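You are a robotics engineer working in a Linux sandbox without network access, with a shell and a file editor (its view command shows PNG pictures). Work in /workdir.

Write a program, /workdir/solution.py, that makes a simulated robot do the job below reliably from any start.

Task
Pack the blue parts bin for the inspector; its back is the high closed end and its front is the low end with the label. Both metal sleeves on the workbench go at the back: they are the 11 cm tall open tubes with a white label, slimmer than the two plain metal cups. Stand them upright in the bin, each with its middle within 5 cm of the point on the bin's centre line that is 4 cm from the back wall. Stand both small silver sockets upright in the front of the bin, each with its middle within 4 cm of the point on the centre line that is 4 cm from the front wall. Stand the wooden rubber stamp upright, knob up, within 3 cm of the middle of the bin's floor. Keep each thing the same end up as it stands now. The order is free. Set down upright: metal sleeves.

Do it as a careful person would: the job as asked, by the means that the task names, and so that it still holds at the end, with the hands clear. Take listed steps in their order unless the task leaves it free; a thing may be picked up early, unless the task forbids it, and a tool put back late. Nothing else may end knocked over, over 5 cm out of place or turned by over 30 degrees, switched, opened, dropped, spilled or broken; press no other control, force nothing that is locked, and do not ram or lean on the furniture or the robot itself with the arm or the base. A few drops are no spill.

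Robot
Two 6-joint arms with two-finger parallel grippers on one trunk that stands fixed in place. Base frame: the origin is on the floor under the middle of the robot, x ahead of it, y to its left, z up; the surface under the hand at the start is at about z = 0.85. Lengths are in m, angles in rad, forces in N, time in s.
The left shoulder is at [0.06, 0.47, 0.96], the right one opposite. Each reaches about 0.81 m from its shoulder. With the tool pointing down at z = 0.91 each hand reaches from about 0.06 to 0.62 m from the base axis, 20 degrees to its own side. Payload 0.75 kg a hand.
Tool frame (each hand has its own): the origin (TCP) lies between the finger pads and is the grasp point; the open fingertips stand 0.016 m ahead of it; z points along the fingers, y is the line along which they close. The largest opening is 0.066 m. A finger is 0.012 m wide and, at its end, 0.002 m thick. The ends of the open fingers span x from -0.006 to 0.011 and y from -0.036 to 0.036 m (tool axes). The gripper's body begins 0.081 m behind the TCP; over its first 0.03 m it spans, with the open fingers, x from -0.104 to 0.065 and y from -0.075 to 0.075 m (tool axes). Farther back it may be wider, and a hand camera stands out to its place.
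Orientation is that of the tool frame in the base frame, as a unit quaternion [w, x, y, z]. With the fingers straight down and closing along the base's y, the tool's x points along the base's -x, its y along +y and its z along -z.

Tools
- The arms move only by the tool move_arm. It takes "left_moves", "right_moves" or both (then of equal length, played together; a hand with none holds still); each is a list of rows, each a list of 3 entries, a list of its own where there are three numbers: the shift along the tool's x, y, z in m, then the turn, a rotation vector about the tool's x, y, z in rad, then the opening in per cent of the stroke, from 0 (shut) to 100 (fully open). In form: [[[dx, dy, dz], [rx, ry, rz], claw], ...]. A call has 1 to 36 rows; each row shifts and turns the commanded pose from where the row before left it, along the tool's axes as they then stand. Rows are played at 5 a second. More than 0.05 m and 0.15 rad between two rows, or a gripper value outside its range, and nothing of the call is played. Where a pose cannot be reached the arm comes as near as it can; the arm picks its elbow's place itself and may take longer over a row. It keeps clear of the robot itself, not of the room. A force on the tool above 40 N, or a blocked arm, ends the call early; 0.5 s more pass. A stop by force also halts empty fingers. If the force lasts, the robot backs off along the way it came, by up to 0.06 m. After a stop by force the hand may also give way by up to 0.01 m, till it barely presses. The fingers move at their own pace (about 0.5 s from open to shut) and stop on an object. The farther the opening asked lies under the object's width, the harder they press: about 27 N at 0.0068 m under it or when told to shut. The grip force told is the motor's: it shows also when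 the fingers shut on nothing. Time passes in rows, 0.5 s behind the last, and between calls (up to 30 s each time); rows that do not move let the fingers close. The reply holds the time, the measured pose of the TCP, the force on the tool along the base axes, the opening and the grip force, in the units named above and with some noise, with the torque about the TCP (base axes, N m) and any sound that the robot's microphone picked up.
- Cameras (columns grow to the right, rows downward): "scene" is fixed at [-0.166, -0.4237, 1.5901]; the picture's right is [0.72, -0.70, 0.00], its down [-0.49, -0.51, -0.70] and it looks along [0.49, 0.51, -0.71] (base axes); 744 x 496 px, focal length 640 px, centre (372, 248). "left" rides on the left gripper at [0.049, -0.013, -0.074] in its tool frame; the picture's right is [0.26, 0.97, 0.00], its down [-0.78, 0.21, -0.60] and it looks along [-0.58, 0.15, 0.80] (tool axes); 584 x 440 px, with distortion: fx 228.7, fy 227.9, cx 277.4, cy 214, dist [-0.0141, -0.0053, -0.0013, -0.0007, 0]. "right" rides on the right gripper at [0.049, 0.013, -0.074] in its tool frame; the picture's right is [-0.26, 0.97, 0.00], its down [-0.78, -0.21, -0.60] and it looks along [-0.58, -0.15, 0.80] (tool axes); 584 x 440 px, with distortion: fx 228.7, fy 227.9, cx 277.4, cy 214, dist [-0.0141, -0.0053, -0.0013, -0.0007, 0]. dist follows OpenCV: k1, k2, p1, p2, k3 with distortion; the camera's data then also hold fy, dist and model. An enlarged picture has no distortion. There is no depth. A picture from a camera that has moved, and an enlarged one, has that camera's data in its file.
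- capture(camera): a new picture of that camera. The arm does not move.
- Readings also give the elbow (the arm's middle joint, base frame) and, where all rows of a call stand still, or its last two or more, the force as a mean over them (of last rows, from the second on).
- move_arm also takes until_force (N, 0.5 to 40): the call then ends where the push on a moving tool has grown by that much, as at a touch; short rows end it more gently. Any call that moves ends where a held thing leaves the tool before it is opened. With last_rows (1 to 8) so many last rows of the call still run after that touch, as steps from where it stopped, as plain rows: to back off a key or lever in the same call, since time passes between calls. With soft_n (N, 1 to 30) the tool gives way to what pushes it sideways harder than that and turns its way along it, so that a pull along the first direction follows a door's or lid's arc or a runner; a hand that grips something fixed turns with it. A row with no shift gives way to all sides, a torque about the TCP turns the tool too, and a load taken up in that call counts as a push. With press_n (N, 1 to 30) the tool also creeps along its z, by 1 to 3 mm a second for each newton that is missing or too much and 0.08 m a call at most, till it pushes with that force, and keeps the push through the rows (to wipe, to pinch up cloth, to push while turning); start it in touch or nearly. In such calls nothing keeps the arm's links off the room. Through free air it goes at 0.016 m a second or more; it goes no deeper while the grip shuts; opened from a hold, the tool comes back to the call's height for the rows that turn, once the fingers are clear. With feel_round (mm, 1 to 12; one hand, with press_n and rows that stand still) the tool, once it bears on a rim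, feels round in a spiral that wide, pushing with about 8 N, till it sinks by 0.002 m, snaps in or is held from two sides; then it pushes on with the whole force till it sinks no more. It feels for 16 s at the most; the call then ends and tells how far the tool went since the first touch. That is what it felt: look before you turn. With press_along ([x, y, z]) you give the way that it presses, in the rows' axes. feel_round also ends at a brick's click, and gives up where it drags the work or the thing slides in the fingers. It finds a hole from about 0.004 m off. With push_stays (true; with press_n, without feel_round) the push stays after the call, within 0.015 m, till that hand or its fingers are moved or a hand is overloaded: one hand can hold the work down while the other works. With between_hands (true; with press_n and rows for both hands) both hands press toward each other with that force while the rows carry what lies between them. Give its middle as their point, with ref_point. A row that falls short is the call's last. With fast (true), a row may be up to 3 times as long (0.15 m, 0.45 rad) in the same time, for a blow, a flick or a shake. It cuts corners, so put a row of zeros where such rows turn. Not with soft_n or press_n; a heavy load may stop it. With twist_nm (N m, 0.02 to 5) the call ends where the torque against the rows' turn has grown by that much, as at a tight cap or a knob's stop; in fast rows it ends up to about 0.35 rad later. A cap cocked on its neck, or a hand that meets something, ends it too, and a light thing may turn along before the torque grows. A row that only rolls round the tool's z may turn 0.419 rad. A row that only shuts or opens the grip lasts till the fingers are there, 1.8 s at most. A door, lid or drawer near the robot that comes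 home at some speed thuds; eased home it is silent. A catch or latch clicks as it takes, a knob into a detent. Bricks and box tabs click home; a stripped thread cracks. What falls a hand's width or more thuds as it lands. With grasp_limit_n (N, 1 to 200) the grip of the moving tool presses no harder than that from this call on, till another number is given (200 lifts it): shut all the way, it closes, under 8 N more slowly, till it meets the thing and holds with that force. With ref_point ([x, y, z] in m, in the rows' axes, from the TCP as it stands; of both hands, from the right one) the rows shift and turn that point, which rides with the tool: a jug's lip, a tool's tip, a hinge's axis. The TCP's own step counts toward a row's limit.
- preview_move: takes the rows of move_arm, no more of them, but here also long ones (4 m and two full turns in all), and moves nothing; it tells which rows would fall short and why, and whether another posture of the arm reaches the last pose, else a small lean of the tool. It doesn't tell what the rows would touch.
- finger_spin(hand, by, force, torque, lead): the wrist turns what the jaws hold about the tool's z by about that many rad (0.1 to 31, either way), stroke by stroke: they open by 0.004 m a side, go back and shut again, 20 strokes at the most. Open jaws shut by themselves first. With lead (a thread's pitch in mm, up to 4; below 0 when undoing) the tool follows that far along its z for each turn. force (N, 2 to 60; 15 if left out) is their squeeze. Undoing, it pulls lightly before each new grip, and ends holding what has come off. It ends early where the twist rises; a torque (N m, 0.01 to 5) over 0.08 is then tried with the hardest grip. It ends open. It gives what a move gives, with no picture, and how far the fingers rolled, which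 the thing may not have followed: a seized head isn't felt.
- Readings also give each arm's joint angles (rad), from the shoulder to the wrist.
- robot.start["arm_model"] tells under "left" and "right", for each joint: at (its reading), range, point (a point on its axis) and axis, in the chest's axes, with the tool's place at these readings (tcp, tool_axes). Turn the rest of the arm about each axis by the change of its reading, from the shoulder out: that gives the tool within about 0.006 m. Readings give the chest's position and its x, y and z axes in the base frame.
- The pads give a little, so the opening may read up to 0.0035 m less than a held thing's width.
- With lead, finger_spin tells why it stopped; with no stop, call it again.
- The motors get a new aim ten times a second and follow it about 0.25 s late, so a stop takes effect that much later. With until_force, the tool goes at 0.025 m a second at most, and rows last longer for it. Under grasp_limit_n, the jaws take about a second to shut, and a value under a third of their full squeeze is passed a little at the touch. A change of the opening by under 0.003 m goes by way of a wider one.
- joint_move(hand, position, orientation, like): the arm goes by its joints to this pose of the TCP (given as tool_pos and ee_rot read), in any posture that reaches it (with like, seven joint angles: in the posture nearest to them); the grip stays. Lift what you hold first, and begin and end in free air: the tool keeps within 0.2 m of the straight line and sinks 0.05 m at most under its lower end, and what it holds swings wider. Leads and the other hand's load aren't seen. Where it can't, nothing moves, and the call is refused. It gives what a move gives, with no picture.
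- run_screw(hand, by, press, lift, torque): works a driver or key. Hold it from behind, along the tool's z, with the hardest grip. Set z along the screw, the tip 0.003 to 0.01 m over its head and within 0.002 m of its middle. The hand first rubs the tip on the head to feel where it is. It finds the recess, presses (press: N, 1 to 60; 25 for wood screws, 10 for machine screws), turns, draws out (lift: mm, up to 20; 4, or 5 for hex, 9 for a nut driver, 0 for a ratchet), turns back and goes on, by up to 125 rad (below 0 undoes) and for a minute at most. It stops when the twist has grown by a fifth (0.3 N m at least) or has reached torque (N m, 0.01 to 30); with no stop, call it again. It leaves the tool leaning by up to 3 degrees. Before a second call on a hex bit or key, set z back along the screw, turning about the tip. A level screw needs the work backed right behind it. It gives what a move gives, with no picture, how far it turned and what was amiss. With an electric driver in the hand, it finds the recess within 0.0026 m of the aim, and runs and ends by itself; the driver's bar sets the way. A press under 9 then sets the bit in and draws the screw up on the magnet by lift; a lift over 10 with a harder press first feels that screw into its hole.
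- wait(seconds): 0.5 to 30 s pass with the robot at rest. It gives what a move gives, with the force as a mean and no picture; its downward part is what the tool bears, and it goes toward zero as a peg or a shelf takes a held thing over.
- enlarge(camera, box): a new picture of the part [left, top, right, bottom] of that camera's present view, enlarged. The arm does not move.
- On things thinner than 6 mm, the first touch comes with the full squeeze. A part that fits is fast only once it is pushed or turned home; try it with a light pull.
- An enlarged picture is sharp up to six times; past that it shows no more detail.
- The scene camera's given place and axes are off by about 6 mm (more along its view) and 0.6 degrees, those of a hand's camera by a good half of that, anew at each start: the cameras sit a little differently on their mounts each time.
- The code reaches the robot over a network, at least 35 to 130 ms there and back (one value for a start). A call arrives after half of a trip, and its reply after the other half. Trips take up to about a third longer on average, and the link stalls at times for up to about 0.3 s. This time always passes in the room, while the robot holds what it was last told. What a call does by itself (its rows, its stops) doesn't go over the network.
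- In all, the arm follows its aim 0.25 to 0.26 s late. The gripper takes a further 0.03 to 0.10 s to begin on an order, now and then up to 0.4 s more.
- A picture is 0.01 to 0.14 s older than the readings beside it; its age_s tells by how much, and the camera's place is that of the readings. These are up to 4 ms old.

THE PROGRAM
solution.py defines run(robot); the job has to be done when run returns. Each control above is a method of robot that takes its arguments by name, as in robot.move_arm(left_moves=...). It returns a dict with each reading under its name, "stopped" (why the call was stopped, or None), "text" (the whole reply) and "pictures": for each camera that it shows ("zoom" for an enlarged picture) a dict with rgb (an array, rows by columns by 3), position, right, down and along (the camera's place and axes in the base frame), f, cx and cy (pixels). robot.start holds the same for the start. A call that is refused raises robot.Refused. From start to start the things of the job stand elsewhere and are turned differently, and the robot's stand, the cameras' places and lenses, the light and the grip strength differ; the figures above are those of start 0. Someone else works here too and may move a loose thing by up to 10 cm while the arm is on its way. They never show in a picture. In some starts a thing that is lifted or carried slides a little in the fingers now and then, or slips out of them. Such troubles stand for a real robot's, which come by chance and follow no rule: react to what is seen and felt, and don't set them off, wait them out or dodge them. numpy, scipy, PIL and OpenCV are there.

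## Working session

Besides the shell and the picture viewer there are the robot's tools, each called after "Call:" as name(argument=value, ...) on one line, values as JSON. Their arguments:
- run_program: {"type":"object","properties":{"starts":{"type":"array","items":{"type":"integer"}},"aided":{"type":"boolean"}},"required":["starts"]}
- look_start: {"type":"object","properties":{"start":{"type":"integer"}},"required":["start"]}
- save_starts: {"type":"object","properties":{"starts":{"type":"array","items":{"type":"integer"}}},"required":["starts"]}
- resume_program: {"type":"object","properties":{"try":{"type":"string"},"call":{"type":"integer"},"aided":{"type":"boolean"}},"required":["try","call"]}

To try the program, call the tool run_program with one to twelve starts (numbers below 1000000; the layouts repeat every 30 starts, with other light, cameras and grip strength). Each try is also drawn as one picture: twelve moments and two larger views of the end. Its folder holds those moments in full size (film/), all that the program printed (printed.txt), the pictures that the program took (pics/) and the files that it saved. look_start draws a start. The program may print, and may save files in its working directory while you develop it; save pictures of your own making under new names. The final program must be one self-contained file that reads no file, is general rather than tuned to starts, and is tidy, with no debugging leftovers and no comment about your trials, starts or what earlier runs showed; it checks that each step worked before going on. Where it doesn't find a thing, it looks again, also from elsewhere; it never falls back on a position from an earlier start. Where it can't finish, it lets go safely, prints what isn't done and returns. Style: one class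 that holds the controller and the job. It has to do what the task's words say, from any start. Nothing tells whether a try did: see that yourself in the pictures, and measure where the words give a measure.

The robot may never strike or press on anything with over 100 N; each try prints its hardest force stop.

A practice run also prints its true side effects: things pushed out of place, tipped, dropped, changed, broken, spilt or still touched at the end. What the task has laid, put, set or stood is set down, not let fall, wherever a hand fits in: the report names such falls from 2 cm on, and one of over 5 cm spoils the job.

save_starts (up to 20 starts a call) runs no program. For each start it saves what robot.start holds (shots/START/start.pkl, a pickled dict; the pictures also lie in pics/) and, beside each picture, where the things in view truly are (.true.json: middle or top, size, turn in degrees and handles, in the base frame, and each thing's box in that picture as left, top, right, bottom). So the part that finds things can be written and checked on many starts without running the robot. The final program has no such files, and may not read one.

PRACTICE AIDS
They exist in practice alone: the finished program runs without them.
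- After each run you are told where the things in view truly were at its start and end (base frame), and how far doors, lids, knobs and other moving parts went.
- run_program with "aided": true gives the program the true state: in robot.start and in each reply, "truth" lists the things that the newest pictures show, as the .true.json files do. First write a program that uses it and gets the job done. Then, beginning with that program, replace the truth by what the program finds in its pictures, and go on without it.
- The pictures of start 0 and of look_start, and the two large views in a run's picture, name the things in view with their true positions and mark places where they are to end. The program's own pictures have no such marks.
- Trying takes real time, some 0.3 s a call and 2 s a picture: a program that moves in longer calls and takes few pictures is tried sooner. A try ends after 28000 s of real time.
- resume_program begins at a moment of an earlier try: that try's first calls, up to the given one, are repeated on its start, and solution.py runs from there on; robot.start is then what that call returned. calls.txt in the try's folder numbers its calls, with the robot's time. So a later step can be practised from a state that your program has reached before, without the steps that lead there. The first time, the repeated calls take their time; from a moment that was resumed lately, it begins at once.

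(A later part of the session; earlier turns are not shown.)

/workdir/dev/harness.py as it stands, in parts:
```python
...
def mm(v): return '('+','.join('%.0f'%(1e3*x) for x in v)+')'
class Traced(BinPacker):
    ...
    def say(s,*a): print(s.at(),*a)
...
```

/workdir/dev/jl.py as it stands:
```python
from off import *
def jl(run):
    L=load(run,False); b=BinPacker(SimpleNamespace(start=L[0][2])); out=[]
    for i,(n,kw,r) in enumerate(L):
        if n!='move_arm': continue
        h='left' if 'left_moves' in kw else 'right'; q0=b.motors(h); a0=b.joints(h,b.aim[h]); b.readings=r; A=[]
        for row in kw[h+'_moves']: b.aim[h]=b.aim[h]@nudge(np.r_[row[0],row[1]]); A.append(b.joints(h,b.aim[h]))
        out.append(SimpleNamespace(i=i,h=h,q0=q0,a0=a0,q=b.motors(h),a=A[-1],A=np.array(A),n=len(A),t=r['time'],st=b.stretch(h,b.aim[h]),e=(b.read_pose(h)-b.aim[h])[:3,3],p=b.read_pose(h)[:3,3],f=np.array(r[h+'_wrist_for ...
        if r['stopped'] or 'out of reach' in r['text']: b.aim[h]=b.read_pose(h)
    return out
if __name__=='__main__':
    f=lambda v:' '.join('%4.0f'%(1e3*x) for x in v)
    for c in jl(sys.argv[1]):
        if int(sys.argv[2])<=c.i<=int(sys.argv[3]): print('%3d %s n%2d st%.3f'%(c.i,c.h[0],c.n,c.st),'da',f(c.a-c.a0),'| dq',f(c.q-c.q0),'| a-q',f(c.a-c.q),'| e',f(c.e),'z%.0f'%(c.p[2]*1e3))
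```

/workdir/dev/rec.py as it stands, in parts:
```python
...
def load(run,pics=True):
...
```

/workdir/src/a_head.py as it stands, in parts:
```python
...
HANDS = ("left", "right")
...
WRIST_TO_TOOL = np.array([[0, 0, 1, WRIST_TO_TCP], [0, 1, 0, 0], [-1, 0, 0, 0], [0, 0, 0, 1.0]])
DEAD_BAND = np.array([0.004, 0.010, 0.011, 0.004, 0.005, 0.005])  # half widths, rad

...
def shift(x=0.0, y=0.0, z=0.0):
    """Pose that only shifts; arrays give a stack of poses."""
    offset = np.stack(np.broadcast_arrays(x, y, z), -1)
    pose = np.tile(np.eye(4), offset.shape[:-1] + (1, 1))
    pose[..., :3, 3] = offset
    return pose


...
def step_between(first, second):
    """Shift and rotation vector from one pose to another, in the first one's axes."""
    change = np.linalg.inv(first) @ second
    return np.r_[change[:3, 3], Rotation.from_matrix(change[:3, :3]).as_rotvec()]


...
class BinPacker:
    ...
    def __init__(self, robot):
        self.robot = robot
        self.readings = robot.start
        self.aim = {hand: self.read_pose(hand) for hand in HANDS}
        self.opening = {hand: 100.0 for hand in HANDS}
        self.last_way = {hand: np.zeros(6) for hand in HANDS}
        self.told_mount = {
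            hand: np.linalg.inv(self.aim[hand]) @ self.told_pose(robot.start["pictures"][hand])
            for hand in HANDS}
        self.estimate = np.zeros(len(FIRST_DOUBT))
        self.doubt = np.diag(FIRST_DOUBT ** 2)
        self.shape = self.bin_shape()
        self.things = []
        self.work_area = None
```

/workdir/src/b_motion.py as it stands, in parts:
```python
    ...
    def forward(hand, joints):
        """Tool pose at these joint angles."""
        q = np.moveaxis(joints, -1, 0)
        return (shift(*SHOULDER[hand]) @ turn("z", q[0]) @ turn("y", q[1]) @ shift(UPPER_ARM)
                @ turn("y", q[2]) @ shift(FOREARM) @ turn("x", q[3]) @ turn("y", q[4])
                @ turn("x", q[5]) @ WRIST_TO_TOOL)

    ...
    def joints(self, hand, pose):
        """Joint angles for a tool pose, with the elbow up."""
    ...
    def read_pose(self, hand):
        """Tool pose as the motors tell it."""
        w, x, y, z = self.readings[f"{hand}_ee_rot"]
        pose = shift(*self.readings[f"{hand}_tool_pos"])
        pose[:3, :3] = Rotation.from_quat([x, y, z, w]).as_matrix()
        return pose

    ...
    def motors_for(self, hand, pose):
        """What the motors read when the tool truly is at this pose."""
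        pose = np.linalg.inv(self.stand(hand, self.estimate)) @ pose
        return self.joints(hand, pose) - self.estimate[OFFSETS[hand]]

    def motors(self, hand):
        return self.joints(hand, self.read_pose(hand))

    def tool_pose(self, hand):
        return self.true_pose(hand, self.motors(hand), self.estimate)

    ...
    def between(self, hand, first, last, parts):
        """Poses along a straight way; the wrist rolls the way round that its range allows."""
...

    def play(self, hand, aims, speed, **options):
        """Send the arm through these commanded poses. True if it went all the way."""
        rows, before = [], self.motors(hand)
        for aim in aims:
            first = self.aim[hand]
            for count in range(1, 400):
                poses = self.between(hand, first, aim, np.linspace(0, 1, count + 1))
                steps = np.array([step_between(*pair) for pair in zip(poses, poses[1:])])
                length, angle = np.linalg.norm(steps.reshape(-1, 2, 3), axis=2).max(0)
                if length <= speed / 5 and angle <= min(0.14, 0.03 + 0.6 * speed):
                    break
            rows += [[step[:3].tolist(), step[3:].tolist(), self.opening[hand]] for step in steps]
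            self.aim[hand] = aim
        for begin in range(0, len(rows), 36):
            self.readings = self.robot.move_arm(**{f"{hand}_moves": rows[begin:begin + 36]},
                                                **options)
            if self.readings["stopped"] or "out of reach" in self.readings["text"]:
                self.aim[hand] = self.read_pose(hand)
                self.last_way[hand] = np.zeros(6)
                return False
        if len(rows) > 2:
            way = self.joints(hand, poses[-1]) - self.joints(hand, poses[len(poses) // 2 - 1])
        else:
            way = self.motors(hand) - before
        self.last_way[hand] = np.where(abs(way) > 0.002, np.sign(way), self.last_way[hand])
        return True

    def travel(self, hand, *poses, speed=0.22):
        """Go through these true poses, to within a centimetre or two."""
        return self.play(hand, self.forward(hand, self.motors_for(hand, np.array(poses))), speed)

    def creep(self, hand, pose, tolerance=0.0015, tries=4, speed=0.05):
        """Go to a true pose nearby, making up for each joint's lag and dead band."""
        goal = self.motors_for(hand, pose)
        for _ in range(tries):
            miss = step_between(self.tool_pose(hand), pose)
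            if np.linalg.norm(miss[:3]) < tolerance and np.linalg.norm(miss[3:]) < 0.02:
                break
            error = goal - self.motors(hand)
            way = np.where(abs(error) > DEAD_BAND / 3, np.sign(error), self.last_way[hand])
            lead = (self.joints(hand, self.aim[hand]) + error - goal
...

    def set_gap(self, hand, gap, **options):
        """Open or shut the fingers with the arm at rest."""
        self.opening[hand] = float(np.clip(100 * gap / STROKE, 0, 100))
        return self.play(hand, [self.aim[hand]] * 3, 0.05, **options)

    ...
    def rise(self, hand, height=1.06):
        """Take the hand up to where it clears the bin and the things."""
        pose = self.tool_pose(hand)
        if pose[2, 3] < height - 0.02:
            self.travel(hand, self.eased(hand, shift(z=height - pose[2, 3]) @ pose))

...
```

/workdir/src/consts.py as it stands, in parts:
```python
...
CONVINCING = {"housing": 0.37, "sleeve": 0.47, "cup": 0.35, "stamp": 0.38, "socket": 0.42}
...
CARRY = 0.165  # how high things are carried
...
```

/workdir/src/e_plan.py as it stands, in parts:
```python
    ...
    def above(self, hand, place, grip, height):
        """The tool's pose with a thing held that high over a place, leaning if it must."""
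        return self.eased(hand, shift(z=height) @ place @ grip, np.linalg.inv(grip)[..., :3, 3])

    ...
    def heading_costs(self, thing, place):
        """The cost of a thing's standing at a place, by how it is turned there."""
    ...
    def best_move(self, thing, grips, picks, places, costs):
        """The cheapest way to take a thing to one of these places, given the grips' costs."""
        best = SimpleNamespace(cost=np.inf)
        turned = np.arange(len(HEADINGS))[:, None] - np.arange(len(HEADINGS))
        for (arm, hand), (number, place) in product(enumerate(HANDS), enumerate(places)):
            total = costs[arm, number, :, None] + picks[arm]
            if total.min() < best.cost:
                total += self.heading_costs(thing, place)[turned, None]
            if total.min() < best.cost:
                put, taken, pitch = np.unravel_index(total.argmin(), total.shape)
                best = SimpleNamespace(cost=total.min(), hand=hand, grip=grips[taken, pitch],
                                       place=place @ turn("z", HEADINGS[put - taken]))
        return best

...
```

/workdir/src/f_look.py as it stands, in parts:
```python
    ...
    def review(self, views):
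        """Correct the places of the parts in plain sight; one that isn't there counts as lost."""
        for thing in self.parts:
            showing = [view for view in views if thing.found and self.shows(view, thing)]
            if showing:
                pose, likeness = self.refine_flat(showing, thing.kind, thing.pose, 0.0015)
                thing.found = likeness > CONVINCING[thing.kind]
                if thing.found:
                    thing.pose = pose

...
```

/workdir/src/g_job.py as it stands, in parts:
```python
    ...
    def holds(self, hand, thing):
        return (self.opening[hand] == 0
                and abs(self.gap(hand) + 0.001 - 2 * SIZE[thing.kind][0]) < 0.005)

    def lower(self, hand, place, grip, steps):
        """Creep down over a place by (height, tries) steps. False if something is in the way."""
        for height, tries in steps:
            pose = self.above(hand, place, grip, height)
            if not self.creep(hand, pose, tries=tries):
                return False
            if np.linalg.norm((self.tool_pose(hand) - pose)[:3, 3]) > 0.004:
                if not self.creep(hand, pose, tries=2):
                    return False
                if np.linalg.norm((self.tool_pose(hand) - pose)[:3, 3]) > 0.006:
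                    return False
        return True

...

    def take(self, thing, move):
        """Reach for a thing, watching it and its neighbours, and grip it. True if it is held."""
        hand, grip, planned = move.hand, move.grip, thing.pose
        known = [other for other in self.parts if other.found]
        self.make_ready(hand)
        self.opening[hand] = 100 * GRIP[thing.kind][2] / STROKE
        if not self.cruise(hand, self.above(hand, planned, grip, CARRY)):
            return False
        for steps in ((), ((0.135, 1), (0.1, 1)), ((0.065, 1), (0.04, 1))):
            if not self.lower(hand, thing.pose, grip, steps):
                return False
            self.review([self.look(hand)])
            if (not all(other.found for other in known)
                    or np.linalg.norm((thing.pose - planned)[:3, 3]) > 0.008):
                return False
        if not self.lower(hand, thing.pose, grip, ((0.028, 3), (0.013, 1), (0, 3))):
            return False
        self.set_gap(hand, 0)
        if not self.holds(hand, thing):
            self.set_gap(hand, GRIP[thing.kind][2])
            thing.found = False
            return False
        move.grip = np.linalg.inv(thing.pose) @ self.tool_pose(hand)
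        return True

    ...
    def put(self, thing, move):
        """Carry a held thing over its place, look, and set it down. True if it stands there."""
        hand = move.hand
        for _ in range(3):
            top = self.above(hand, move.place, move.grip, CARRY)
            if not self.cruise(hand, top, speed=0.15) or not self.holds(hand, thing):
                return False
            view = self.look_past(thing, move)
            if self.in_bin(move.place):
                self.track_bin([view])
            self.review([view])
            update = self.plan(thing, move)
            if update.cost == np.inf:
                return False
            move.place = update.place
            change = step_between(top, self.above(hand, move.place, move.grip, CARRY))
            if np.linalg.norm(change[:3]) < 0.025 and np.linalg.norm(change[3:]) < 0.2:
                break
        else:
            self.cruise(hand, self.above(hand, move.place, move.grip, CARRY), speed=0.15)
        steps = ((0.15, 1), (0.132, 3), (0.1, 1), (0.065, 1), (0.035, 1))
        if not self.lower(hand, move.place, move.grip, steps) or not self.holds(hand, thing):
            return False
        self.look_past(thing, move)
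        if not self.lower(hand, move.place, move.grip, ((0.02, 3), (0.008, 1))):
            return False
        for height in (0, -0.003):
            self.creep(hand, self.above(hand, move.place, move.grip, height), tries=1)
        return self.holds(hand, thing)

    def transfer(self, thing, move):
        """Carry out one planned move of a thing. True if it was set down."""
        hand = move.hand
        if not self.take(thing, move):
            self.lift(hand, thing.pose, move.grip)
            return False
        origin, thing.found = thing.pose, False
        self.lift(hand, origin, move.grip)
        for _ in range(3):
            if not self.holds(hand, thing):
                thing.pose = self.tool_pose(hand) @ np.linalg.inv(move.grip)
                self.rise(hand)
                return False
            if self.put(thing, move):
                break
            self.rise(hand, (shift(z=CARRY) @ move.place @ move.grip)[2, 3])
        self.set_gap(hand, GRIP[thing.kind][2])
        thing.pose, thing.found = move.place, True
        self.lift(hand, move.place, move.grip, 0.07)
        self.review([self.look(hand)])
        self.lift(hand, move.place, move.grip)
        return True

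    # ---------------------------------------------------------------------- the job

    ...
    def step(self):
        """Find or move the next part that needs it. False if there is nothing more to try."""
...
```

Call:
run_program(starts=[0,2,3], aided=true)

```text
start 0: the program ran to its end; ended at 712 s after 491 calls; force stops 0; side effects: none; picture: runs/011_start0/film.png
truly, at the start (base frame, m): socket middle [0.301, 0.086, 0.864], turned 42.0 degrees; parts bin top [0.38, -0.078, 0.854], turned -91.0 degrees; socket middle [0.294, -0.328, 0.864], turned 147.0 degrees; rubber stamp middle [0.305, 0.172, 0.889], turned -90.0 degrees; metal sleeve middle [0.406, 0.083, 0.905], turned -95.0 degrees; metal sleeve middle [0.316, -0.236, 0.905], turned 72.0 degrees; parts bin middle [0.38, -0.078, 0.912], turned -91.0 degrees; scouring pad middle [0.545, -0.255, 0.855]; filter housing middle [0.605, 0.165, 0.995], turned -86.0 degrees; filter bowl middle [0.54, 0.375, 0.91], turned -90.0 degrees; dust cap middle [0.57, -0.53, 0.858], turned -90.0 degrees; sander trigger middle [0.751, -0.293, 0.902], turned to -0.0 degrees (shut 0.0, open 6.0); belt sander middle [0.669, -0.332, 0.868], turned -90.0 degrees; filter bowl middle [0.65, 0.39, 0.91], turned -90.0 degrees
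truly, at the end (base frame, m): socket middle [0.301, 0.086, 0.864], turned 42.0 degrees; parts bin top [0.38, -0.078, 0.854], turned -91.0 degrees; socket middle [0.294, -0.328, 0.864], turned 147.0 degrees; rubber stamp middle [0.305, 0.172, 0.889], turned -90.0 degrees; metal sleeve middle [0.406, 0.083, 0.905], turned -95.0 degrees; metal sleeve middle [0.316, -0.236, 0.905], turned 72.0 degrees; parts bin middle [0.38, -0.078, 0.912], turned -91.0 degrees; scouring pad middle [0.545, -0.255, 0.855]; filter housing middle [0.605, 0.165, 0.995], turned -86.0 degrees; filter bowl middle [0.54, 0.375, 0.91], turned -90.0 degrees; sponge middle [0.54, 0.52, 0.866]; nut middle [0.592, 0.64, 0.868], turned -50.0 degrees
truly, parts that move: sander trigger turns from 0 (shut) to 6 (open) degrees: -0 at the start, -0 to -0 on the way, -0 at the end

start 2: the program ran to its end; ended at 700 s after 491 calls; force stops 0; side effects: none; picture: runs/011_start2/film.png
truly, at the start (base frame, m): socket middle [0.264, 0.022, 0.864], turned 67.0 degrees; parts bin top [0.321, -0.098, 0.854], turned -95.0 degrees; socket middle [0.282, -0.405, 0.864], turned -138.0 degrees; rubber stamp middle [0.417, 0.259, 0.889], turned -90.0 degrees; metal sleeve middle [0.388, 0.184, 0.905], turned 178.0 degrees; metal sleeve middle [0.369, -0.281, 0.905], turned 75.0 degrees; parts bin middle [0.321, -0.098, 0.912], turned -95.0 degrees; filter housing middle [0.605, 0.165, 0.995], turned -86.0 degrees; scouring pad middle [0.545, -0.255, 0.855]; filter bowl middle [0.54, 0.375, 0.91], turned -90.0 degrees
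truly, at the end (base frame, m): socket middle [0.264, 0.022, 0.864], turned 67.0 degrees; parts bin top [0.321, -0.098, 0.854], turned -95.0 degrees; socket middle [0.282, -0.405, 0.864], turned -138.0 degrees; rubber stamp middle [0.417, 0.259, 0.889], turned -90.0 degrees; metal sleeve middle [0.388, 0.184, 0.905], turned 178.0 degrees; metal sleeve middle [0.369, -0.281, 0.905], turned 75.0 degrees; parts bin middle [0.321, -0.098, 0.912], turned -95.0 degrees; scouring pad middle [0.545, -0.255, 0.855]; filter bowl middle [0.54, 0.375, 0.91], turned -90.0 degrees; sponge middle [0.54, 0.52, 0.866]; filter housing middle [0.605, 0.165, 0.995], turned -86.0 degrees
truly, parts that move: sander trigger turns from 0 (shut) to 6 (open) degrees: -0 at the start, -0 to -0 on the way, -0 at the end

start 3: the program ran to its end; ended at 681 s after 491 calls; force stops 0; side effects: none; picture: runs/011_start3/film.png
truly, at the start (base frame, m): socket middle [0.326, 0.043, 0.864], turned 97.0 degrees; parts bin top [0.42, -0.1, 0.854], turned -90.0 degrees; socket middle [0.327, -0.393, 0.864], turned 121.0 degrees; rubber stamp middle [0.298, 0.122, 0.889], turned -90.0 degrees; metal sleeve middle [0.417, 0.025, 0.905], turned 94.0 degrees; metal sleeve middle [0.493, -0.31, 0.905], turned -3.0 degrees; parts bin middle [0.42, -0.1, 0.912], turned -90.0 degrees; scouring pad middle [0.595, -0.255, 0.855]; filter housing middle [0.655, 0.165, 0.995], turned -86.0 degrees
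truly, at the end (base frame, m): socket middle [0.326, 0.043, 0.864], turned 97.0 degrees; parts bin top [0.415, -0.091, 0.854], turned -92.0 degrees; rubber stamp middle [0.298, 0.122, 0.889], turned -90.0 degrees; metal sleeve middle [0.417, 0.025, 0.905], turned 94.0 degrees; metal sleeve middle [0.493, -0.31, 0.905], turned -3.0 degrees; parts bin middle [0.415, -0.091, 0.912], turned -92.0 degrees; scouring pad middle [0.595, -0.255, 0.855]; filter housing middle [0.655, 0.165, 0.995], turned -86.0 degrees; filter bowl middle [0.59, 0.375, 0.91], turned -90.0 degrees; sponge middle [0.59, 0.52, 0.866]; sander trigger middle [0.801, -0.293, 0.902], turned to -0.0 degrees (shut 0.0, open 6.0)
truly, parts that move: sander trigger turns from 0 (shut) to 6 (open) degrees: -0 at the start, -0 to -0 on the way, -0 at the end
```

```bash
cd /workdir; cat > dev/t17.py <<'EOF'
from off import *
D=[d for f in sorted(glob.glob('runs/%s_*/ctl.pkl'%sys.argv[1])) for d in pickle.load(open(f,'rb'))]
for far in (0,1):
  for n in dict.fromkeys(d[0] for d in D):
    E=np.array([d[4] for d in D if d[0]==n and (d[2]>.54)==far])*1e3; l=np.linalg.norm(E[...,:2],axis=2)
    print(far,'%-10s'%n,len(E),'xy rms',np.sqrt((l**2).mean(0)),'max',l[:,2:].max().round(1),'z mean',E[...,2].mean(0),'last min/max',E[:,-2:,2].min(0),E[:,-2:,2].max(0))
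EOF
python dev/t17.py 011
```

```text
0 g1         15 xy rms [3.  1.6 1.2 0.9 0.8 0.8 0.9 0.7 0.7] max 2.5 z mean [ 1.5 -3.4 -0.7  1.8  2.2  0.2  0.7  0.2 -1.3] last min/max [-1.4 -2.7] [3.8 1.3]
0 g.6        15 xy rms [2.8 1.6 1.4 1.4 1.2 1.1 1.  0.8 0.7] max 2.2 z mean [ 1.   0.9  1.2  3.5  2.2  1.1  0.9  0.3 -0.7] last min/max [-1.3 -2.1] [7.5 5.6]
0 g1slow     15 xy rms [2.9 1.3 1.3 1.1 1.  1.1 0.9 0.8 0.8] max 2.1 z mean [ 4.1  1.   2.1  2.4  0.9  0.7  0.4 -0.3 -1.4] last min/max [-1.5 -3.5] [ 0.7 -0.3]
0 g.6slow    15 xy rms [2.5 1.6 1.4 1.5 1.3 1.  0.9 0.9 0.7] max 3.2 z mean [ 1.5  0.6  0.7  2.3  2.8  1.5  1.4  1.1 -0. ] last min/max [-1.9 -2.1] [8.2 5. ]
0 band.4     15 xy rms [1.9 1.4 1.3 1.1 1.  0.8 0.6 0.8 1. ] max 2.5 z mean [-0.4 -0.5  0.1  1.4  0.8  0.9  1.1  0.  -1.4] last min/max [-1.  -3.6] [2.8 0. ]
0 band.4slow 15 xy rms [2.1 1.7 1.5 1.2 0.9 0.7 0.8 0.8 0.8] max 3.2 z mean [-0.9 -0.6  0.8  0.9  0.9  0.7  0.6  0.  -1.1] last min/max [-1.5 -2.1] [3.4 0. ]
1 g1         9 xy rms [2.4 1.8 1.4 1.1 1.2 1.  1.4 1.1 0.9] max 2.5 z mean [10.   2.5  0.3 -1.1 -0.4  1.6 -1.1 -0.2 -1.4] last min/max [-8.  -7.2] [12.5 11.2]
1 g.6        9 xy rms [2.5 2.6 1.3 1.5 1.1 0.9 1.1 0.9 1. ] max 2.3 z mean [ 9.  14.   5.9  2.4  0.7  0.3 -1.8 -1.4 -2. ] last min/max [-6.4 -4.6] [1.8 1. ]
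1 g1slow     9 xy rms [2.4 3.5 1.5 1.4 1.  0.7 0.7 1.2 1.5] max 2.8 z mean [12.  16.6 -1.1  0.6  0.2 -0.8  0.4 -2.2 -4.5] last min/max [-10.3 -10.4] [ 2.4 -1.2]
1 g.6slow    9 xy rms [2.1 2.3 1.2 1.4 0.7 0.9 0.8 0.7 0.5] max 2.5 z mean [ 8.9 13.1  5.6  1.4  1.1  1.3  0.1 -0.5 -3.2] last min/max [-3.1 -9. ] [1.8 1.2]
1 band.4     9 xy rms [1.6 2.  1.2 0.9 1.1 1.2 0.7 0.6 1.2] max 2.5 z mean [ 4.9  6.1  1.   1.6 -1.2  1.  -1.7 -1.2 -4.3] last min/max [-4.3 -8.5] [0.7 0. ]
1 band.4slow 9 xy rms [1.5 1.8 1.1 0.8 1.  1.1 1.1 0.8 0.8] max 1.8 z mean [ 5.2  4.3  2.5  1.1 -0.3  0.5 -0.8 -0.9 -1.3] last min/max [-4.6 -5.2] [3.2 2.3]
```

```bash
cd /workdir && cat > dev/t18.py <<'EOF'
from off import *
for f in sorted(glob.glob('runs/011_*/ctl.pkl')):
  D=pickle.load(open(f,'rb'))
  for k in range(0,len(D),6):
    if D[k][2]>.45: print(f[14],D[k][1][0],'%.2f'%D[k][2],' | '.join(d[0]+' '+' '.join('%3.0f'%(1e3*z) for z in d[4][:,2]) for d in (D[k],D[k+1],D[k+4],D[k+5])))
EOF
python dev/t18.py; python dev/jl.py runs/011_start0 218 238 | cut -c1-150
```

```text
0 l 0.58 g1   2   5   0   0  -4   3  -4   0   0 | g.6  11  13   5  -1   5   3  -5  -1  -1 | band.4  -5  16   2   1   0  -1  -2   0  -0 | band.4slow   1   7   4   1   1   1   0   0  -2
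0 l 0.58 g1  14   1  -2   0  -1   3  -2   0  -4 | g.6   2  21   4   7   3   1  -4  -4  -5 | band.4   7   4   5   0   2   2  -7  -4  -4 | band.4slow  -7   9   5   4   0   0   0   1  -0
0 r 0.54 g1   2   3  -4  -6   0  -1   4   4   1 | g.6  11   7  -7  -7  -4  -2   1   3   0 | band.4   4   0  -7  -6  -3   4   8   3  -2 | band.4slow   3   4  -1  -6  -2   2   3   3  -0
0 r 0.56 g1  15   4   1   1  -2  -5  -7  -8  -3 | g.6  12   8   1   1  -5  -7  -9  -6  -2 | band.4   4   3  -0   3  -2  -0   2  -2  -3 | band.4slow   8  -0   0   2   0   1  -3  -5  -5
2 l 0.58 g1   5  -2   1  -2  -2   5   0  -3  -7 | g.6   9  18   9  -1   0   3   1  -3  -4 | band.4   6   9  -1   1   2   1   0   0  -8 | band.4slow  11  -1   1   1   2   1   1  -1  -2
2 l 0.58 g1  18   5  -0  -6   3   3  -4  -1  -1 | g.6   7  19   3   6   2   0   1   2   0 | band.4   0   5   4   4  -3   6   2   0  -8 | band.4slow   2   5   2   4   0   1  -0  -4   2
2 r 0.49 g1  -8  -4  -1   6  11  -0   0   0  -1 | g.6  -9  -6  -2   5  11   7   3  -1  -1 | band.4  -6  -1   1   6   4   1  -0  -0  -2 | band.4slow  -7  -2   3   6   3   1   0   0  -1
2 r 0.51 g1   5 -14  -3   1   1   4   7   3  -3 | g.6   4 -15  -7  -2   0   2   5   8   6 | band.4   4 -10  -2  -1   3   5   4   2   0 | band.4slow   0  -8  -3  -1   4   6   2   0  -2
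3 l 0.58 g1   3   3   1  -2   1   3   8  12  11 | g.6   4  19  10   4  -2   2   2  -3  -3 | band.4   7   8  -0   2   2  -0  -1  -1  -2 | band.4slow  10   7   4  -2   0  -3  -1  -2  -2
3 l 0.58 g1  15   2   3  -3  -1   4   0  -1  -3 | g.6  13  12  11   6   2  -1  -3   0  -1 | band.4  12   4   1   3  -7   3  -5  -3  -8 | band.4slow   7   8   6  -2  -3   3  -1   0  -1
3 r 0.54 g1   5  -0   0  -0   1  -3   1   0  -2 | g.6  15   4   5   0  -0  -1   3   0  -3 | band.4   5   1   2  -3  -4  -3  -3   1   0 | band.4slow  10  -1  -1  -0  -1   1  -0   3   2
3 r 0.57 g1  14   3  -0   3   0   1  -4  -1  -4 | g.6   8  12   4  -0   2   2  -2   2   1 | band.4   9   4  -3   2  -1   1  -2  -2  -6 | band.4slow   5   4   2  -0  -3  -1  -3  -2  -3
218 l n10 st0.578 da   -3   44    9    2   36   -3 | dq   -3   24   -4    6   46   -5 | a-q   -7  -10   38    5  -22   -7 | e    4    1    7 z1079
219 l n12 st0.577 da   -1   60   11   -2   19   -0 | dq   -5   59   16    3   19   -7 | a-q   -4   -9   33    1  -21   -1 | e    3    0    6 z1031
220 l n 8 st0.577 da    2   42    2   -3   10    4 | dq   -1   37   -2   -5   15   -1 | a-q   -1   -4   37    2  -27    4 | e    1   -1   10 z1007
221 l n 5 st0.577 da    2   27    3   -0    0    4 | dq    3   22   14   -3  -10    6 | a-q   -2    1   26    5  -17    2 | e    1   -1   10 z988
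222 l n 4 st0.576 da    0   18   10    1   -8    0 | dq    1   22   10    5   -8    1 | a-q   -3   -3   26    2  -17    0 | e    2   -0    7 z970
223 l n 2 st0.574 da   -0   -1   25   -1  -25   -0 | dq   -1    5    3    0  -11   -3 | a-q   -2   -9   48   -0  -31    3 | e    3   -2   10 z967
224 l n 2 st0.571 da    0   -4   25   -2  -21    1 | dq    0   -1   30    0  -24   -1 | a-q   -2  -12   43   -2  -27    5 | e    3   -2    7 z958
225 l n 1 st0.571 da    0   -3    2   -2   -1    2 | dq    0   -0    2   -0   -1    0 | a-q   -2  -15   43   -3  -27    7 | e    3   -2    5 z957
226 l n 4 st0.580 da    2 -194  -96    1  -40   -4 | dq   -0 -173  -55   -4  -53    1 | a-q    1  -36    2    1  -14    2 | e    2   -3  -25 z1100
227 l n 3 st0.580 da    2   20    6    2   35    3 | dq    4   -3  -12   -1   34    7 | a-q   -2  -14   19    4  -14   -2 | e    1   -1   -2 z1102
228 l n 5 st0.578 da   -4   57   14    1   31   -6 | dq    1   50    4   -0   32   -1 | a-q   -6   -7   29    5  -14   -7 | e    4    0    6 z1064
229 l n 4 st0.578 da   -3   49    7    1   24   -3 | dq   -2   51  -11    1   37   -2 | a-q   -7   -9   47    5  -27   -8 | e    5    0   10 z1030
230 l n 3 st0.576 da   -1   35   14    0    2   -2 | dq   -3   40    9    0    8   -5 | a-q   -6  -14   52    5  -33   -5 | e    4   -1    9 z1000
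231 l n 2 st0.576 da    0   18    8    0   -6    6 | dq   -0   12   16    0  -11   -0 | a-q   -6   -8   45    5  -28    1 | e    4   -1   10 z987
232 l n 2 st0.574 da    0   16   12   -0   -9    2 | dq    0   16    7   -3   -4    7 | a-q   -5   -7   50    7  -33   -3 | e    3   -1   12 z974
233 l n 1 st0.571 da    0    1   30    3  -29   -7 | dq   -1    6   43    8  -36   -9 | a-q   -4  -12   37    3  -25   -1 | e    3   -1    4 z957
234 l n 1 st0.571 da    1   -3    4   -7   -9    8 | dq    0    1    4   -5   -4    9 | a-q   -4  -15   38    1  -30   -2 | e    3   -0    2 z956
235 l n 1 st0.571 da    1   -3   -2    0   -2   -6 | dq    1   -1    3    3   -8   -7 | a-q   -4  -17   33   -2  -24   -2 | e    3   -0   -0 z956
236 l n 4 st0.580 da    4 -190  -93   -1  -37    5 | dq    0 -158  -98   -0  -31    2 | a-q    0  -49   38   -3  -30    1 | e    4   -5  -20 z1105
237 l n 6 st0.577 da   -1    2   35   -5   24   -1 | dq    3   -3   39   -9   11   -1 | a-q   -4  -44   35    1  -18    1 | e    5   -4  -16 z1088
238 l n11 st0.577 da   -3   55   -0    7   36    2 | dq   -2   21    1    6   42    1 | a-q   -5   -9   33    2  -23    1 | e    3    1    5 z1069
```

```bash
cd /workdir && python - <<'EOF'
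p='src/b_motion.py'; s=open(p).read()
a=s.index('    def play('); b=s.index('    def set_gap(')
s=s[:a]+'''    def play(self, hand, aims, speed, **options):
        """Send the arm through these commanded poses. True if it went all the way."""
        rows = []
        for aim in aims:
            for count in range(1, 400):
                poses = self.between(hand, self.aim[hand], aim, np.linspace(0, 1, count + 1))
                steps = np.array([step_between(*pair) for pair in zip(poses, poses[1:])])
                length, angle = np.linalg.norm(steps.reshape(-1, 2, 3), axis=2).max(0)
                if length <= speed / 5 and angle <= min(0.14, 0.03 + 0.6 * speed):
                    break
            rows += [[step[:3].tolist(), step[3:].tolist(), self.opening[hand]] for step in steps]
            self.aim[hand] = aim
        for begin in range(0, len(rows), 36):
            self.readings = self.robot.move_arm(**{f"{hand}_moves": rows[begin:begin + 36]},
                                                **options)
            if self.readings["stopped"] or "out of reach" in self.readings["text"]:
                self.aim[hand] = self.read_pose(hand)
                self.lead[hand], self.last_way[hand] = np.zeros((2, 6))
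                return False
        return True

    def travel(self, hand, *poses, speed=0.22, **options):
        """Go through these true poses, to within a centimetre or two."""
        way = np.vstack([self.motors(hand), self.motors_for(hand, np.array(poses))])
        self.lead[hand], self.last_way[hand] = np.zeros(6), np.sign(way[-1] - way[-2])
        return self.play(hand, self.forward(hand, way[1:]), speed, **options)

    def creep(self, hand, pose):
        """One slow step to a true pose nearby. True if it was not stopped.

        The command leads by what the last step missed, and by the friction of joints that reverse.
        """
        now, goal = self.motors(hand), self.motors_for(hand, pose)
        missed = self.joints(hand, self.aim[hand]) - self.lead[hand] - now
        way = np.where(abs(goal - now) > DEAD_BAND, np.sign(goal - now), self.last_way[hand])
        lead = self.lead[hand] + 0.7 * missed + (way - self.last_way[hand]) * DEAD_BAND
        self.lead[hand], self.last_way[hand] = np.clip(lead, -0.06, 0.06), way
        return self.play(hand, [self.forward(hand, goal + self.lead[hand])], 0.028)

'''+s[b:]
s=s.replace('def set_gap(self, hand, gap, **options):','def set_gap(self, hand, gap):').replace("return self.play(hand, [self.aim[hand]] * 3, 0.05, **options)","self.play(hand, [self.aim[hand]] * 3, 0.05)")
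open(p,'w').write(s)
p='src/a_head.py'; s=open(p).read()
s=s.replace("DEAD_BAND = np.array([0.004, 0.010, 0.011, 0.004, 0.005, 0.005])  # half widths, rad","DEAD_BAND = np.array([0.0016, 0.009, 0.004, 0.0016, 0.002, 0.002])  # the part made up for, rad")
s=s.replace("        self.last_way =","        self.lead = {hand: np.zeros(6) for hand in HANDS}\n        self.last_way =")
open(p,'w').write(s)
p='src/e_plan.py'; s=open(p).read()
s=s.replace("""                total += self.heading_costs(thing, place)[turned, None]
""","""                rolls = self.joints(hand, np.array([place, thing.pose])[:, None, None] @ grips)[..., 5]
                total += 0.1 * abs(rolls[0, :, None] - rolls[1])
                total += self.heading_costs(thing, place)[turned, None]
""")
open(p,'w').write(s)
p='src/f_look.py'; s=open(p).read()
s=s.replace("thing.found = likeness > CONVINCING[thing.kind]\n","thing.found = likeness > 0.8 * CONVINCING[thing.kind]\n")
open(p,'w').write(s)
p='src/g_job.py'; s=open(p).read()
a=s.index('    def lower('); b=s.index('    def take(')
s=s[:a]+'''    def lower(self, hand, place, grip, heights, slack=0.012):
        """Creep down over a place, height by height, and end no more than `slack` too high.

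        False if the hand is stopped or held off.
        """
        for height in heights:
            pose = self.above(hand, place, grip, height)
            allowed, sunk = slack if height == heights[-1] else 0.02, 0
            for _ in range(4):
                if not self.creep(hand, shift(z=sunk) @ pose):
                    return False
                miss = (self.tool_pose(hand) - pose)[:3, 3]
                aside, sunk = np.linalg.norm(miss[:2]), np.clip(miss[2], -0.004, 0)
                if aside < 0.002 + 0.01 * height and miss[2] < allowed:
                    break
            if aside > 0.006 or miss[2] > allowed + 0.006:
                return False
        return True

    def lift(self, hand, place, grip, top=CARRY):
        """Go back up over a place, slowly at first. True if the hand was not stopped."""
        now = (self.tool_pose(hand) - place @ grip)[2, 3]
        return all(self.creep(hand, self.above(hand, place, grip, height))
                   for height in (0.015, 0.04, 0.07, 0.11, CARRY) if now + 0.01 < height <= top)

'''+s[b:]
s=s.replace("""for steps in ((), ((0.135, 1), (0.1, 1)), ((0.065, 1), (0.04, 1))):
            if not self.lower(hand, thing.pose, grip, steps):""","""for heights in ((), (0.135, 0.1), (0.07, 0.045)):
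            if not self.lower(hand, thing.pose, grip, heights):""")
s=s.replace("((0.028, 3), (0.013, 1), (0, 3))):","(0.03, 0.016, 0.005, 0), 0.003):")
s=s.replace("""        steps = ((0.15, 1), (0.132, 3), (0.1, 1), (0.065, 1), (0.035, 1))
        if not self.lower(hand, move.place, move.grip, steps) or not self.holds(hand, thing):
""","""        heights = (0.148, 0.13, 0.1, 0.065, 0.035)
        if not self.lower(hand, move.place, move.grip, heights) or not self.holds(hand, thing):
""")
s=s.replace("""        if not self.lower(hand, move.place, move.grip, ((0.02, 3), (0.008, 1))):
            return False
        for height in (0, -0.003):
            self.creep(hand, self.above(hand, move.place, move.grip, height), tries=1)
        return self.holds(hand, thing)
""","""        return (self.lower(hand, move.place, move.grip, (0.02, 0.009, 0.002, -0.002), 0.003)
                and self.holds(hand, thing))
""")
s=s.replace("""            self.rise(hand, (shift(z=CARRY) @ move.place @ move.grip)[2, 3])
        self.set_gap""","""            self.lift(hand, move.place, move.grip)
        else:
            raise RuntimeError("cannot put")
        self.set_gap""")
open(p,'w').write(s)
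p='dev/harness.py'; s=open(p).read()
a=s.index('    def lower('); b=s.index('    def set_gap(')
s=s[:a]+'''    def creep(s,hand,pose):
        r=super().creep(hand,pose); s.C=getattr(s,'C',[])+[mm((s.tool_pose(hand)-pose)[:3,3]).replace('-0','0')]; return r
    def lower(s,hand,place,grip,steps,*a):
        s.C=[]; r=super().lower(hand,place,grip,steps,*a)
        if steps: (s.say if r else s.note)(' lower',r,steps[-1],''.join(s.C if r else s.C[-2:]),s.readings[hand+'_wrist_force'])
        return r
    def lift(s,*a):
        s.C=[]; r=super().lift(*a); s.say(' lift',r,''.join(s.C)); return r
'''+s[b:]
open(p,'w').write(s)
EOF
sh dev/build.sh; printf "import sys; sys.path.insert(0,'/workdir/dev')\nfrom harness import run\n" > solution.py; grep -E "PLAN|lost|gap" runs/010_start3/log.txt | head -14 | cut -c1-150
```

```text
[44 t71] PLAN socket left cost 8.5 pitch -9 to (300,60) up 1
[59 t104]  gap 0 -> 18.5 [3.3, -3.0, 5.6] foot 0 tilt 0
[79 t127]  gap 33 -> 33.1 [-3.2, 3.2, 8.9] foot 0 tilt 1
[84 t133] PLAN socket right cost 2.7 pitch -9 to bin(-56,-21) up 1
[92 t146] PLAN socket right cost 2.0 pitch -9 to bin(-56,-21) up 1
[99 t153] PLAN socket right cost 2.7 pitch -9 to bin(-56,-21) up 1
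[106 t160] PLAN socket right cost 2.7 pitch -4 to bin(-56,-14) up 1
[118 t173] PLAN socket right cost 2.7 pitch -4 to bin(-56,-14) up 1
[129 t184] PLAN socket right cost 2.6 pitch -4 to bin(-56,-14) up 1
[148 t202] PLAN socket right cost 2.6 pitch -4 to bin(-56,-14) up 1
[155 t208] PLAN socket right cost 0.5 pitch -4 to bin(-56,-14) up 1
[170 t225]  gap 0 -> 16.3 [1.8, -0.4, 7.1] foot 0 tilt 0
[178 t236] PLAN socket right cost 0.5 pitch -4 to bin(-56,-14) up 1
[190 t249]  gap 0 -> 16.3 [1.0, -0.7, 7.6] foot 0 tilt 0
```

Call:
run_program(starts=[0,1,2,3], aided=true)

```text
start 0: the program ran to its end; ended at 454 s after 273 calls; force stops 0; side effects: none; picture: runs/012_start0/film.png
truly, at the start (base frame, m): socket middle [0.301, 0.086, 0.864], turned 42.0 degrees; parts bin top [0.38, -0.078, 0.854], turned -91.0 degrees; socket middle [0.294, -0.328, 0.864], turned 147.0 degrees; rubber stamp middle [0.305, 0.172, 0.889], turned -90.0 degrees; metal sleeve middle [0.406, 0.083, 0.905], turned -95.0 degrees; metal sleeve middle [0.316, -0.236, 0.905], turned 72.0 degrees; parts bin middle [0.38, -0.078, 0.912], turned -91.0 degrees; scouring pad middle [0.545, -0.255, 0.855]; filter housing middle [0.605, 0.165, 0.995], turned -86.0 degrees; filter bowl middle [0.54, 0.375, 0.91], turned -90.0 degrees; dust cap middle [0.57, -0.53, 0.858], turned -90.0 degrees; sander trigger middle [0.751, -0.293, 0.902], turned to -0.0 degrees (shut 0.0, open 6.0); belt sander middle [0.669, -0.332, 0.868], turned -90.0 degrees; filter bowl middle [0.65, 0.39, 0.91], turned -90.0 degrees
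truly, at the end (base frame, m): socket middle [0.325, -0.083, 0.868], turned 30.0 degrees; parts bin top [0.38, -0.078, 0.854], turned -91.0 degrees; socket middle [0.323, -0.049, 0.868], turned 177.0 degrees; rubber stamp middle [0.367, -0.076, 0.893], turned -81.0 degrees; metal sleeve middle [0.43, -0.042, 0.909], turned -67.0 degrees; metal sleeve middle [0.427, -0.112, 0.909], turned 68.0 degrees; filter bowl middle [0.54, 0.375, 0.91], turned -90.0 degrees; sponge middle [0.54, 0.52, 0.866]; dust cap middle [0.57, -0.53, 0.858], turned -90.0 degrees; nut middle [0.592, 0.64, 0.868], turned -50.0 degrees
truly, parts that move: sander trigger turns from 0 (shut) to 6 (open) degrees: -0 at the start, -0 to -0 on the way, -0 at the end
160  lower False -0.002 (2,0,10)(2,0,10) [-6.7, 14.7, 22.3]; 160 put failed stamp
The bin is packed. cpu 26

start 1: the program ran to its end; ended at 484 s after 290 calls; force stops 0; side effects: none; picture: runs/012_start1/film.png
truly, at the start (base frame, m): socket middle [0.28, 0.109, 0.864], turned -162.0 degrees; parts bin top [0.359, -0.063, 0.854], turned -97.0 degrees; socket middle [0.3, -0.267, 0.864], turned 6.0 degrees; rubber stamp middle [0.327, 0.203, 0.889], turned -90.0 degrees; metal sleeve middle [0.396, 0.14, 0.905], turned 73.0 degrees; metal sleeve middle [0.376, -0.319, 0.905], turned 2.0 degrees; parts bin middle [0.359, -0.063, 0.912], turned -97.0 degrees; scouring pad middle [0.545, -0.255, 0.855]; filter housing middle [0.605, 0.165, 0.995], turned -86.0 degrees; filter bowl middle [0.54, 0.375, 0.91], turned -90.0 degrees; sander trigger middle [0.751, -0.293, 0.902], turned to -0.0 degrees (shut 0.0, open 6.0); dust cap middle [0.57, -0.53, 0.858], turned -90.0 degrees; belt sander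 middle [0.669, -0.332, 0.868], turned -90.0 degrees
truly, at the end (base frame, m): socket middle [0.301, -0.085, 0.868], turned -152.0 degrees; parts bin top [0.359, -0.063, 0.854], turned -97.0 degrees; socket middle [0.298, -0.04, 0.868], turned 82.0 degrees; rubber stamp middle [0.342, -0.072, 0.893], turned -95.0 degrees; metal sleeve middle [0.404, -0.1, 0.909], turned 52.0 degrees; metal sleeve middle [0.411, -0.034, 0.909], turned 25.0 degrees; filter bowl middle [0.54, 0.375, 0.91], turned -90.0 degrees; sponge middle [0.54, 0.52, 0.866]; dust cap middle [0.57, -0.53, 0.858], turned -90.0 degrees
truly, parts that move: sander trigger turns from 0 (shut) to 6 (open) degrees: -0 at the start, -0 to -0 on the way, -0 at the end

The bin is packed. cpu 29

start 2: the program ran to its end; ended at 504 s after 293 calls; force stops 0; side effects: socket tipped; socket on the floor; socket was dropped, not set down; picture: runs/012_start2/film.png
truly, at the start (base frame, m): socket middle [0.264, 0.022, 0.864], turned 67.0 degrees; parts bin top [0.321, -0.098, 0.854], turned -95.0 degrees; socket middle [0.282, -0.405, 0.864], turned -138.0 degrees; rubber stamp middle [0.417, 0.259, 0.889], turned -90.0 degrees; metal sleeve middle [0.388, 0.184, 0.905], turned 178.0 degrees; metal sleeve middle [0.369, -0.281, 0.905], turned 75.0 degrees; parts bin middle [0.321, -0.098, 0.912], turned -95.0 degrees; filter housing middle [0.605, 0.165, 0.995], turned -86.0 degrees; scouring pad middle [0.545, -0.255, 0.855]; filter bowl middle [0.54, 0.375, 0.91], turned -90.0 degrees
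truly, at the end (base frame, m): socket middle [0.262, -0.114, 0.868], turned 77.0 degrees; parts bin top [0.321, -0.098, 0.854], turned -95.0 degrees; rubber stamp middle [0.303, -0.097, 0.893], turned -94.0 degrees; metal sleeve middle [0.363, -0.136, 0.909], turned 157.0 degrees; metal sleeve middle [0.373, -0.069, 0.909], turned 107.0 degrees; dust cap middle [0.57, -0.53, 0.858], turned -90.0 degrees
truly, parts that move: sander trigger turns from 0 (shut) to 6 (open) degrees: -0 at the start, -0 to -0 on the way, -0 at the end
104  in hand (-1,0,-0) 13 deg socket(263,-79,1032) tilt13 err(1,3,14) T2; 105 heard: thud stopped in row 9 (right hand): the held thing left the tool; th; 105 put failed socket; 106 heard: thud, thud, thud; 133 find_again False socket(267,-246,1025) tilt7 err(8,-133,157) T0; 161 find_again False socket(267,-246,1025) tilt7 err(8,-133,157) T0
Not done: not standing in its place in the bin: socket. cpu 36

start 3: the program ran to its end; ended at 648 s after 389 calls; force stops 0; side effects: stamp tipped; socket tipped; socket was dropped, not set down; socket was let fall 6 cm into its place; picture: runs/012_start3/film.png
truly, at the start (base frame, m): socket middle [0.326, 0.043, 0.864], turned 97.0 degrees; parts bin top [0.42, -0.1, 0.854], turned -90.0 degrees; socket middle [0.327, -0.393, 0.864], turned 121.0 degrees; rubber stamp middle [0.298, 0.122, 0.889], turned -90.0 degrees; metal sleeve middle [0.417, 0.025, 0.905], turned 94.0 degrees; metal sleeve middle [0.493, -0.31, 0.905], turned -3.0 degrees; parts bin middle [0.42, -0.1, 0.912], turned -90.0 degrees; scouring pad middle [0.595, -0.255, 0.855]; filter housing middle [0.655, 0.165, 0.995], turned -86.0 degrees
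truly, at the end (base frame, m): socket middle [0.364, -0.082, 0.868], turned 113.0 degrees; socket middle [0.347, -0.486, 0.858], turned -174.0 degrees; rubber stamp middle [0.381, -0.287, 0.866], turned -73.0 degrees; metal sleeve middle [0.466, -0.067, 0.909], turned 78.0 degrees; metal sleeve middle [0.466, -0.137, 0.909], turned 13.0 degrees; dust cap middle [0.62, -0.53, 0.858], turned -90.0 degrees
truly, parts that move: sander trigger turns from 0 (shut) to 6 (open) degrees: -0 at the start, -0 to -0 on the way, -0 at the end
e commanded ; 168 find_again False socket(323,-396,961) err(-24,92,103) T90; 172 find_again True socket(342,-477,864) err(-6,11,6) T90; 177 lost socket(344,-477,864) err(-4,10,6) T90; 177 take failed socket; 206 find_again False socket(344,-477,864) err(-4,10,6) T90; 230  in hand (0,-2,0) 9 deg stamp(365,-297,1045) err(-11,-19,11) T45; 238  in hand (0,6,-7) 7 deg stamp(330,-327,918) tilt7 err(-14,-16,4) T46; 242 stopped in row 1 (right hand): the held thing left the tool; the commanded ; 242  lower False -0.002 (1,-1,2)(0,0,0) [-3.1, 1.7, -2.5]; 242 put failed stamp; 275 find_again False stamp(329,-331,1054) err(-49,-47,188) T89; 303 find_again False stamp(329,-331,1054) err(-49,-47,188) T89
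Not done: not standing in its place in the bin: stamp, socket. cpu 44
```

```bash
cd /workdir; awk '/^\[(8[0-9]|9[0-9]|10[0-6]) /||/!!/' runs/012_start2/log.txt | cut -c1-220; echo; awk '/^\[(12[0-9]|13[0-9]|14[0-2]|20[6-9]|2[1-3][0-9]) /||/!!/' runs/012_start3/log.txt | cut -c1-220; echo;  awk '/^\[(14[5-9]|15[0-9]|16[0-9]|17[0-9]) /' runs/012_start0/log.txt | cut -c1-220
```

```text
[81 t143]  lift True (-2,-2,-14)(0,0,-4)(0,-1,0)
[82 t143]  review 0.76 socket(260,-114,868) err(1,-1,0) T0
[84 t148]  lift True (-1,0,1)(-1,0,0)
[84 t148] PLAN socket right cost 0.5 pitch -4 to bin(-56,14) up 1
[86 t154]  review 0.73 socket(279,-404,864) err(-1,0,0) T0
[88 t158]  lower True 0.1 (0,-1,1)(0,0,0) [0.2, 1.7, 6.6]
[89 t158]  review 0.74 socket(279,-404,864) err(-1,1,0) T0
[91 t161]  lower True 0.045 (1,0,0)(0,0,0) [1.3, -0.1, 5.8]
[92 t161]  review 0.69 socket(279,-404,864) err(-1,0,0) T0
[96 t166]  lower True 0 (0,1,0)(0,0,0)(0,0,0)(-1,0,1) [1.4, -0.5, 7.4]
[97 t167]  gap 0 -> 16.1 [1.4, -0.5, 7.4] foot 0 tilt 0
[102 t177]  lift True (-2,0,-2)(-1,0,-1)(0,0,0)(0,-1,0)(0,0,0)
[104 t180] **  in hand (-1,0,-0) 13 deg socket(263,-79,1032) tilt13 err(1,3,14) T2
[104 t180]  bin True 0.73 [25] (0,1,3)
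[104 t180]  review 0.74 socket(259,-113,868) err(-0,-1,0) T0
[104 t180] replan socket right cost 6.9 pitch -17 to (270,-330) up 1
  !! call 105 t 183.8 ['heard: thud', 'stopped in row 9 (right hand): the held thing left the tool; the commanded pose is now the measured one']
[105 t184] ** put failed socket
[105 t184]  lift True 
  !! call 106 t 186.8 ['heard: thud, thud, thud']

[120 t201]  review 0.73 socket(360,-80,868) err(-0,0,0) T0
[122 t206]  lift True (0,-1,-2)(-2,-1,7)
[122 t206] PLAN socket right cost 0.5 pitch -4 to bin(-56,-14) up 1
[124 t214]  review 0.55 socket(325,-393,864) err(-2,1,0) T0
[126 t218]  lower True 0.1 (1,0,2)(0,0,1) [0.8, -0.6, 6.8]
[127 t218]  review 0.60 socket(323,-392,864) err(-3,2,0) T0
[129 t221]  lower True 0.045 (-1,0,0)(1,2,0) [1.7, -1.2, 6.7]
[130 t221]  review 0.73 socket(323,-396,864) err(-3,-1,0) T0
[134 t225]  lower True 0 (-1,0,0)(0,0,1)(-1,0,0)(1,1,-1) [1.6, 0.3, 6.8]
[135 t227]  gap 0 -> 16.3 [1.6, 0.3, 6.8] foot 0 tilt 0
  !! call 139 t 233.6 ['stopped in row 7 (right hand): the held thing left the tool; the commanded pose is now the measured one']
[139 t234]  lift False (-1,-1,-5)(0,0,-2)(0,0,-1)(0,0,-13)
[206 t350]  review 0.80 sleeve(414,24,905) err(3,0,0) T0 | 0.69 sleeve(489,-310,905) err(-2,-0,0) T0 | 0.73 stamp(295,121,889) err(5,1,0) T0 | 0.65 socket(360,-79,868) err(0,1,0) T0
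[206 t350] accept False socket(344,-477,864) err(-4,10,6) T90 13 0.56 0.39 0.27 0.27 0.26
[206 t350] ** find_again False socket(344,-477,864) err(-4,10,6) T90
[206 t350] PLAN stamp right cost 4.8 pitch 22 to bin(-8,11) up 1
[208 t359]  review 0.79 sleeve(412,23,905) err(1,-1,0) T0 | 0.74 stamp(293,121,889) err(2,1,0) T0
[210 t363]  lower True 0.1 (2,-1,1)(-1,0,-4) [-2.9, -11.1, 0.1]
[211 t363]  review 0.76 sleeve(413,23,905) err(2,-1,0) T0 | 0.75 stamp(293,121,889) err(2,1,0) T0
[213 t366]  lower True 0.045 (0,-1,-3)(0,2,5) [-5.2, -12.2, 0.8]
[214 t366]  review 0.74 stamp(293,120,889) err(2,-0,0) T0
[219 t371]  lower True 0 (3,0,2)(0,-1,-2)(-1,-1,-4)(0,1,0)(0,1,1) [2.2, 4.7, 6.4]
[220 t373]  gap 0 -> 29.6 [2.2, 4.7, 6.4] foot 0 tilt 0
[225 t383]  lift True (-1,-1,-14)(-1,0,-9)(-2,0,0)(-2,1,0)(0,1,2)
[228 t394]  in hand (-4,-2,3) 2 deg stamp(413,-88,1039) tilt4 err(2,-1,17) T3
[228 t394]  bin True 0.76 [82] (-0,-0,-7)
[228 t394]  review 0.78 sleeve(413,26,905) err(2,2,0) T0
[228 t394] replan stamp right cost 6.6 pitch 24 to (360,-300) up 1
[230 t398] **  in hand (0,-2,0) 9 deg stamp(365,-297,1045) err(-11,-19,11) T45
[230 t398]  review 0.77 sleeve(488,-312,905) err(-3,-6,0) T0 | 0.75 socket(360,-85,868) err(0,-6,0) T0
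[230 t398] replan stamp right cost 6.6 pitch 24 to (330,-330) up 1
[232 t400]  in hand (-0,-0,0) 0 deg stamp(334,-327,1049) err(-13,-18,11) T46
[232 t400]  review 
[232 t400] replan stamp right cost 6.6 pitch 24 to (330,-330) up 1
[237 t409]  lower True 0.035 (-1,0,-2)(0,-1,-1)(0,1,1)(0,1,1)(0,1,1) [-0.5, 1.3, 7.5]
[238 t409] **  in hand (0,6,-7) 7 deg stamp(330,-327,918) tilt7 err(-14,-16,4) T46
  !! call 242 t 414.1 ['stopped in row 1 (right hand): the held thing left the tool; the commanded pose is now the measured one']

[149 t257]  lower True 0.035 (2,-2,3)(0,0,-2)(-2,0,1)(0,0,2)(-1,0,0) [3.4, -4.2, 5.0]
[150 t257]  in hand (0,1,-0) 3 deg stamp(365,-74,928) err(2,-1,9) T2
[160 t268] **  lower False -0.002 (2,0,10)(2,0,10) [-6.7, 14.7, 22.3]
[160 t268] ** put failed stamp
[164 t279]  lift True (-2,4,-31)(-2,1,-33)(0,-1,-12)(0,0,-2)
[166 t280]  in hand (-4,2,-4) 5 deg stamp(363,-69,1059) tilt14 err(-1,-0,5) T14
[166 t280]  bin True 0.75 [79] (0,0,-1)
[166 t280]  review 0.76 sleeve(318,-234,905) err(-1,-2,0) T0
[166 t280] replan stamp left cost 2.7 pitch 19 to bin(-16,0) up 1
[171 t289]  lower True 0.035 (1,-2,-8)(-1,0,-1)(-1,0,-2)(1,0,-2)(1,-1,0) [-15.4, 24.8, -7.4]
[172 t289]  in hand (-0,-1,-0) 6 deg stamp(368,-73,928) err(-0,-1,6) T4
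[179 t297]  lower True -0.002 (1,1,1)(1,0,2)(0,0,4)(0,-1,8)(0,-1,8)(0,-1,8)(0,-1,8) [-10.7, 16.1, 12.1]
```

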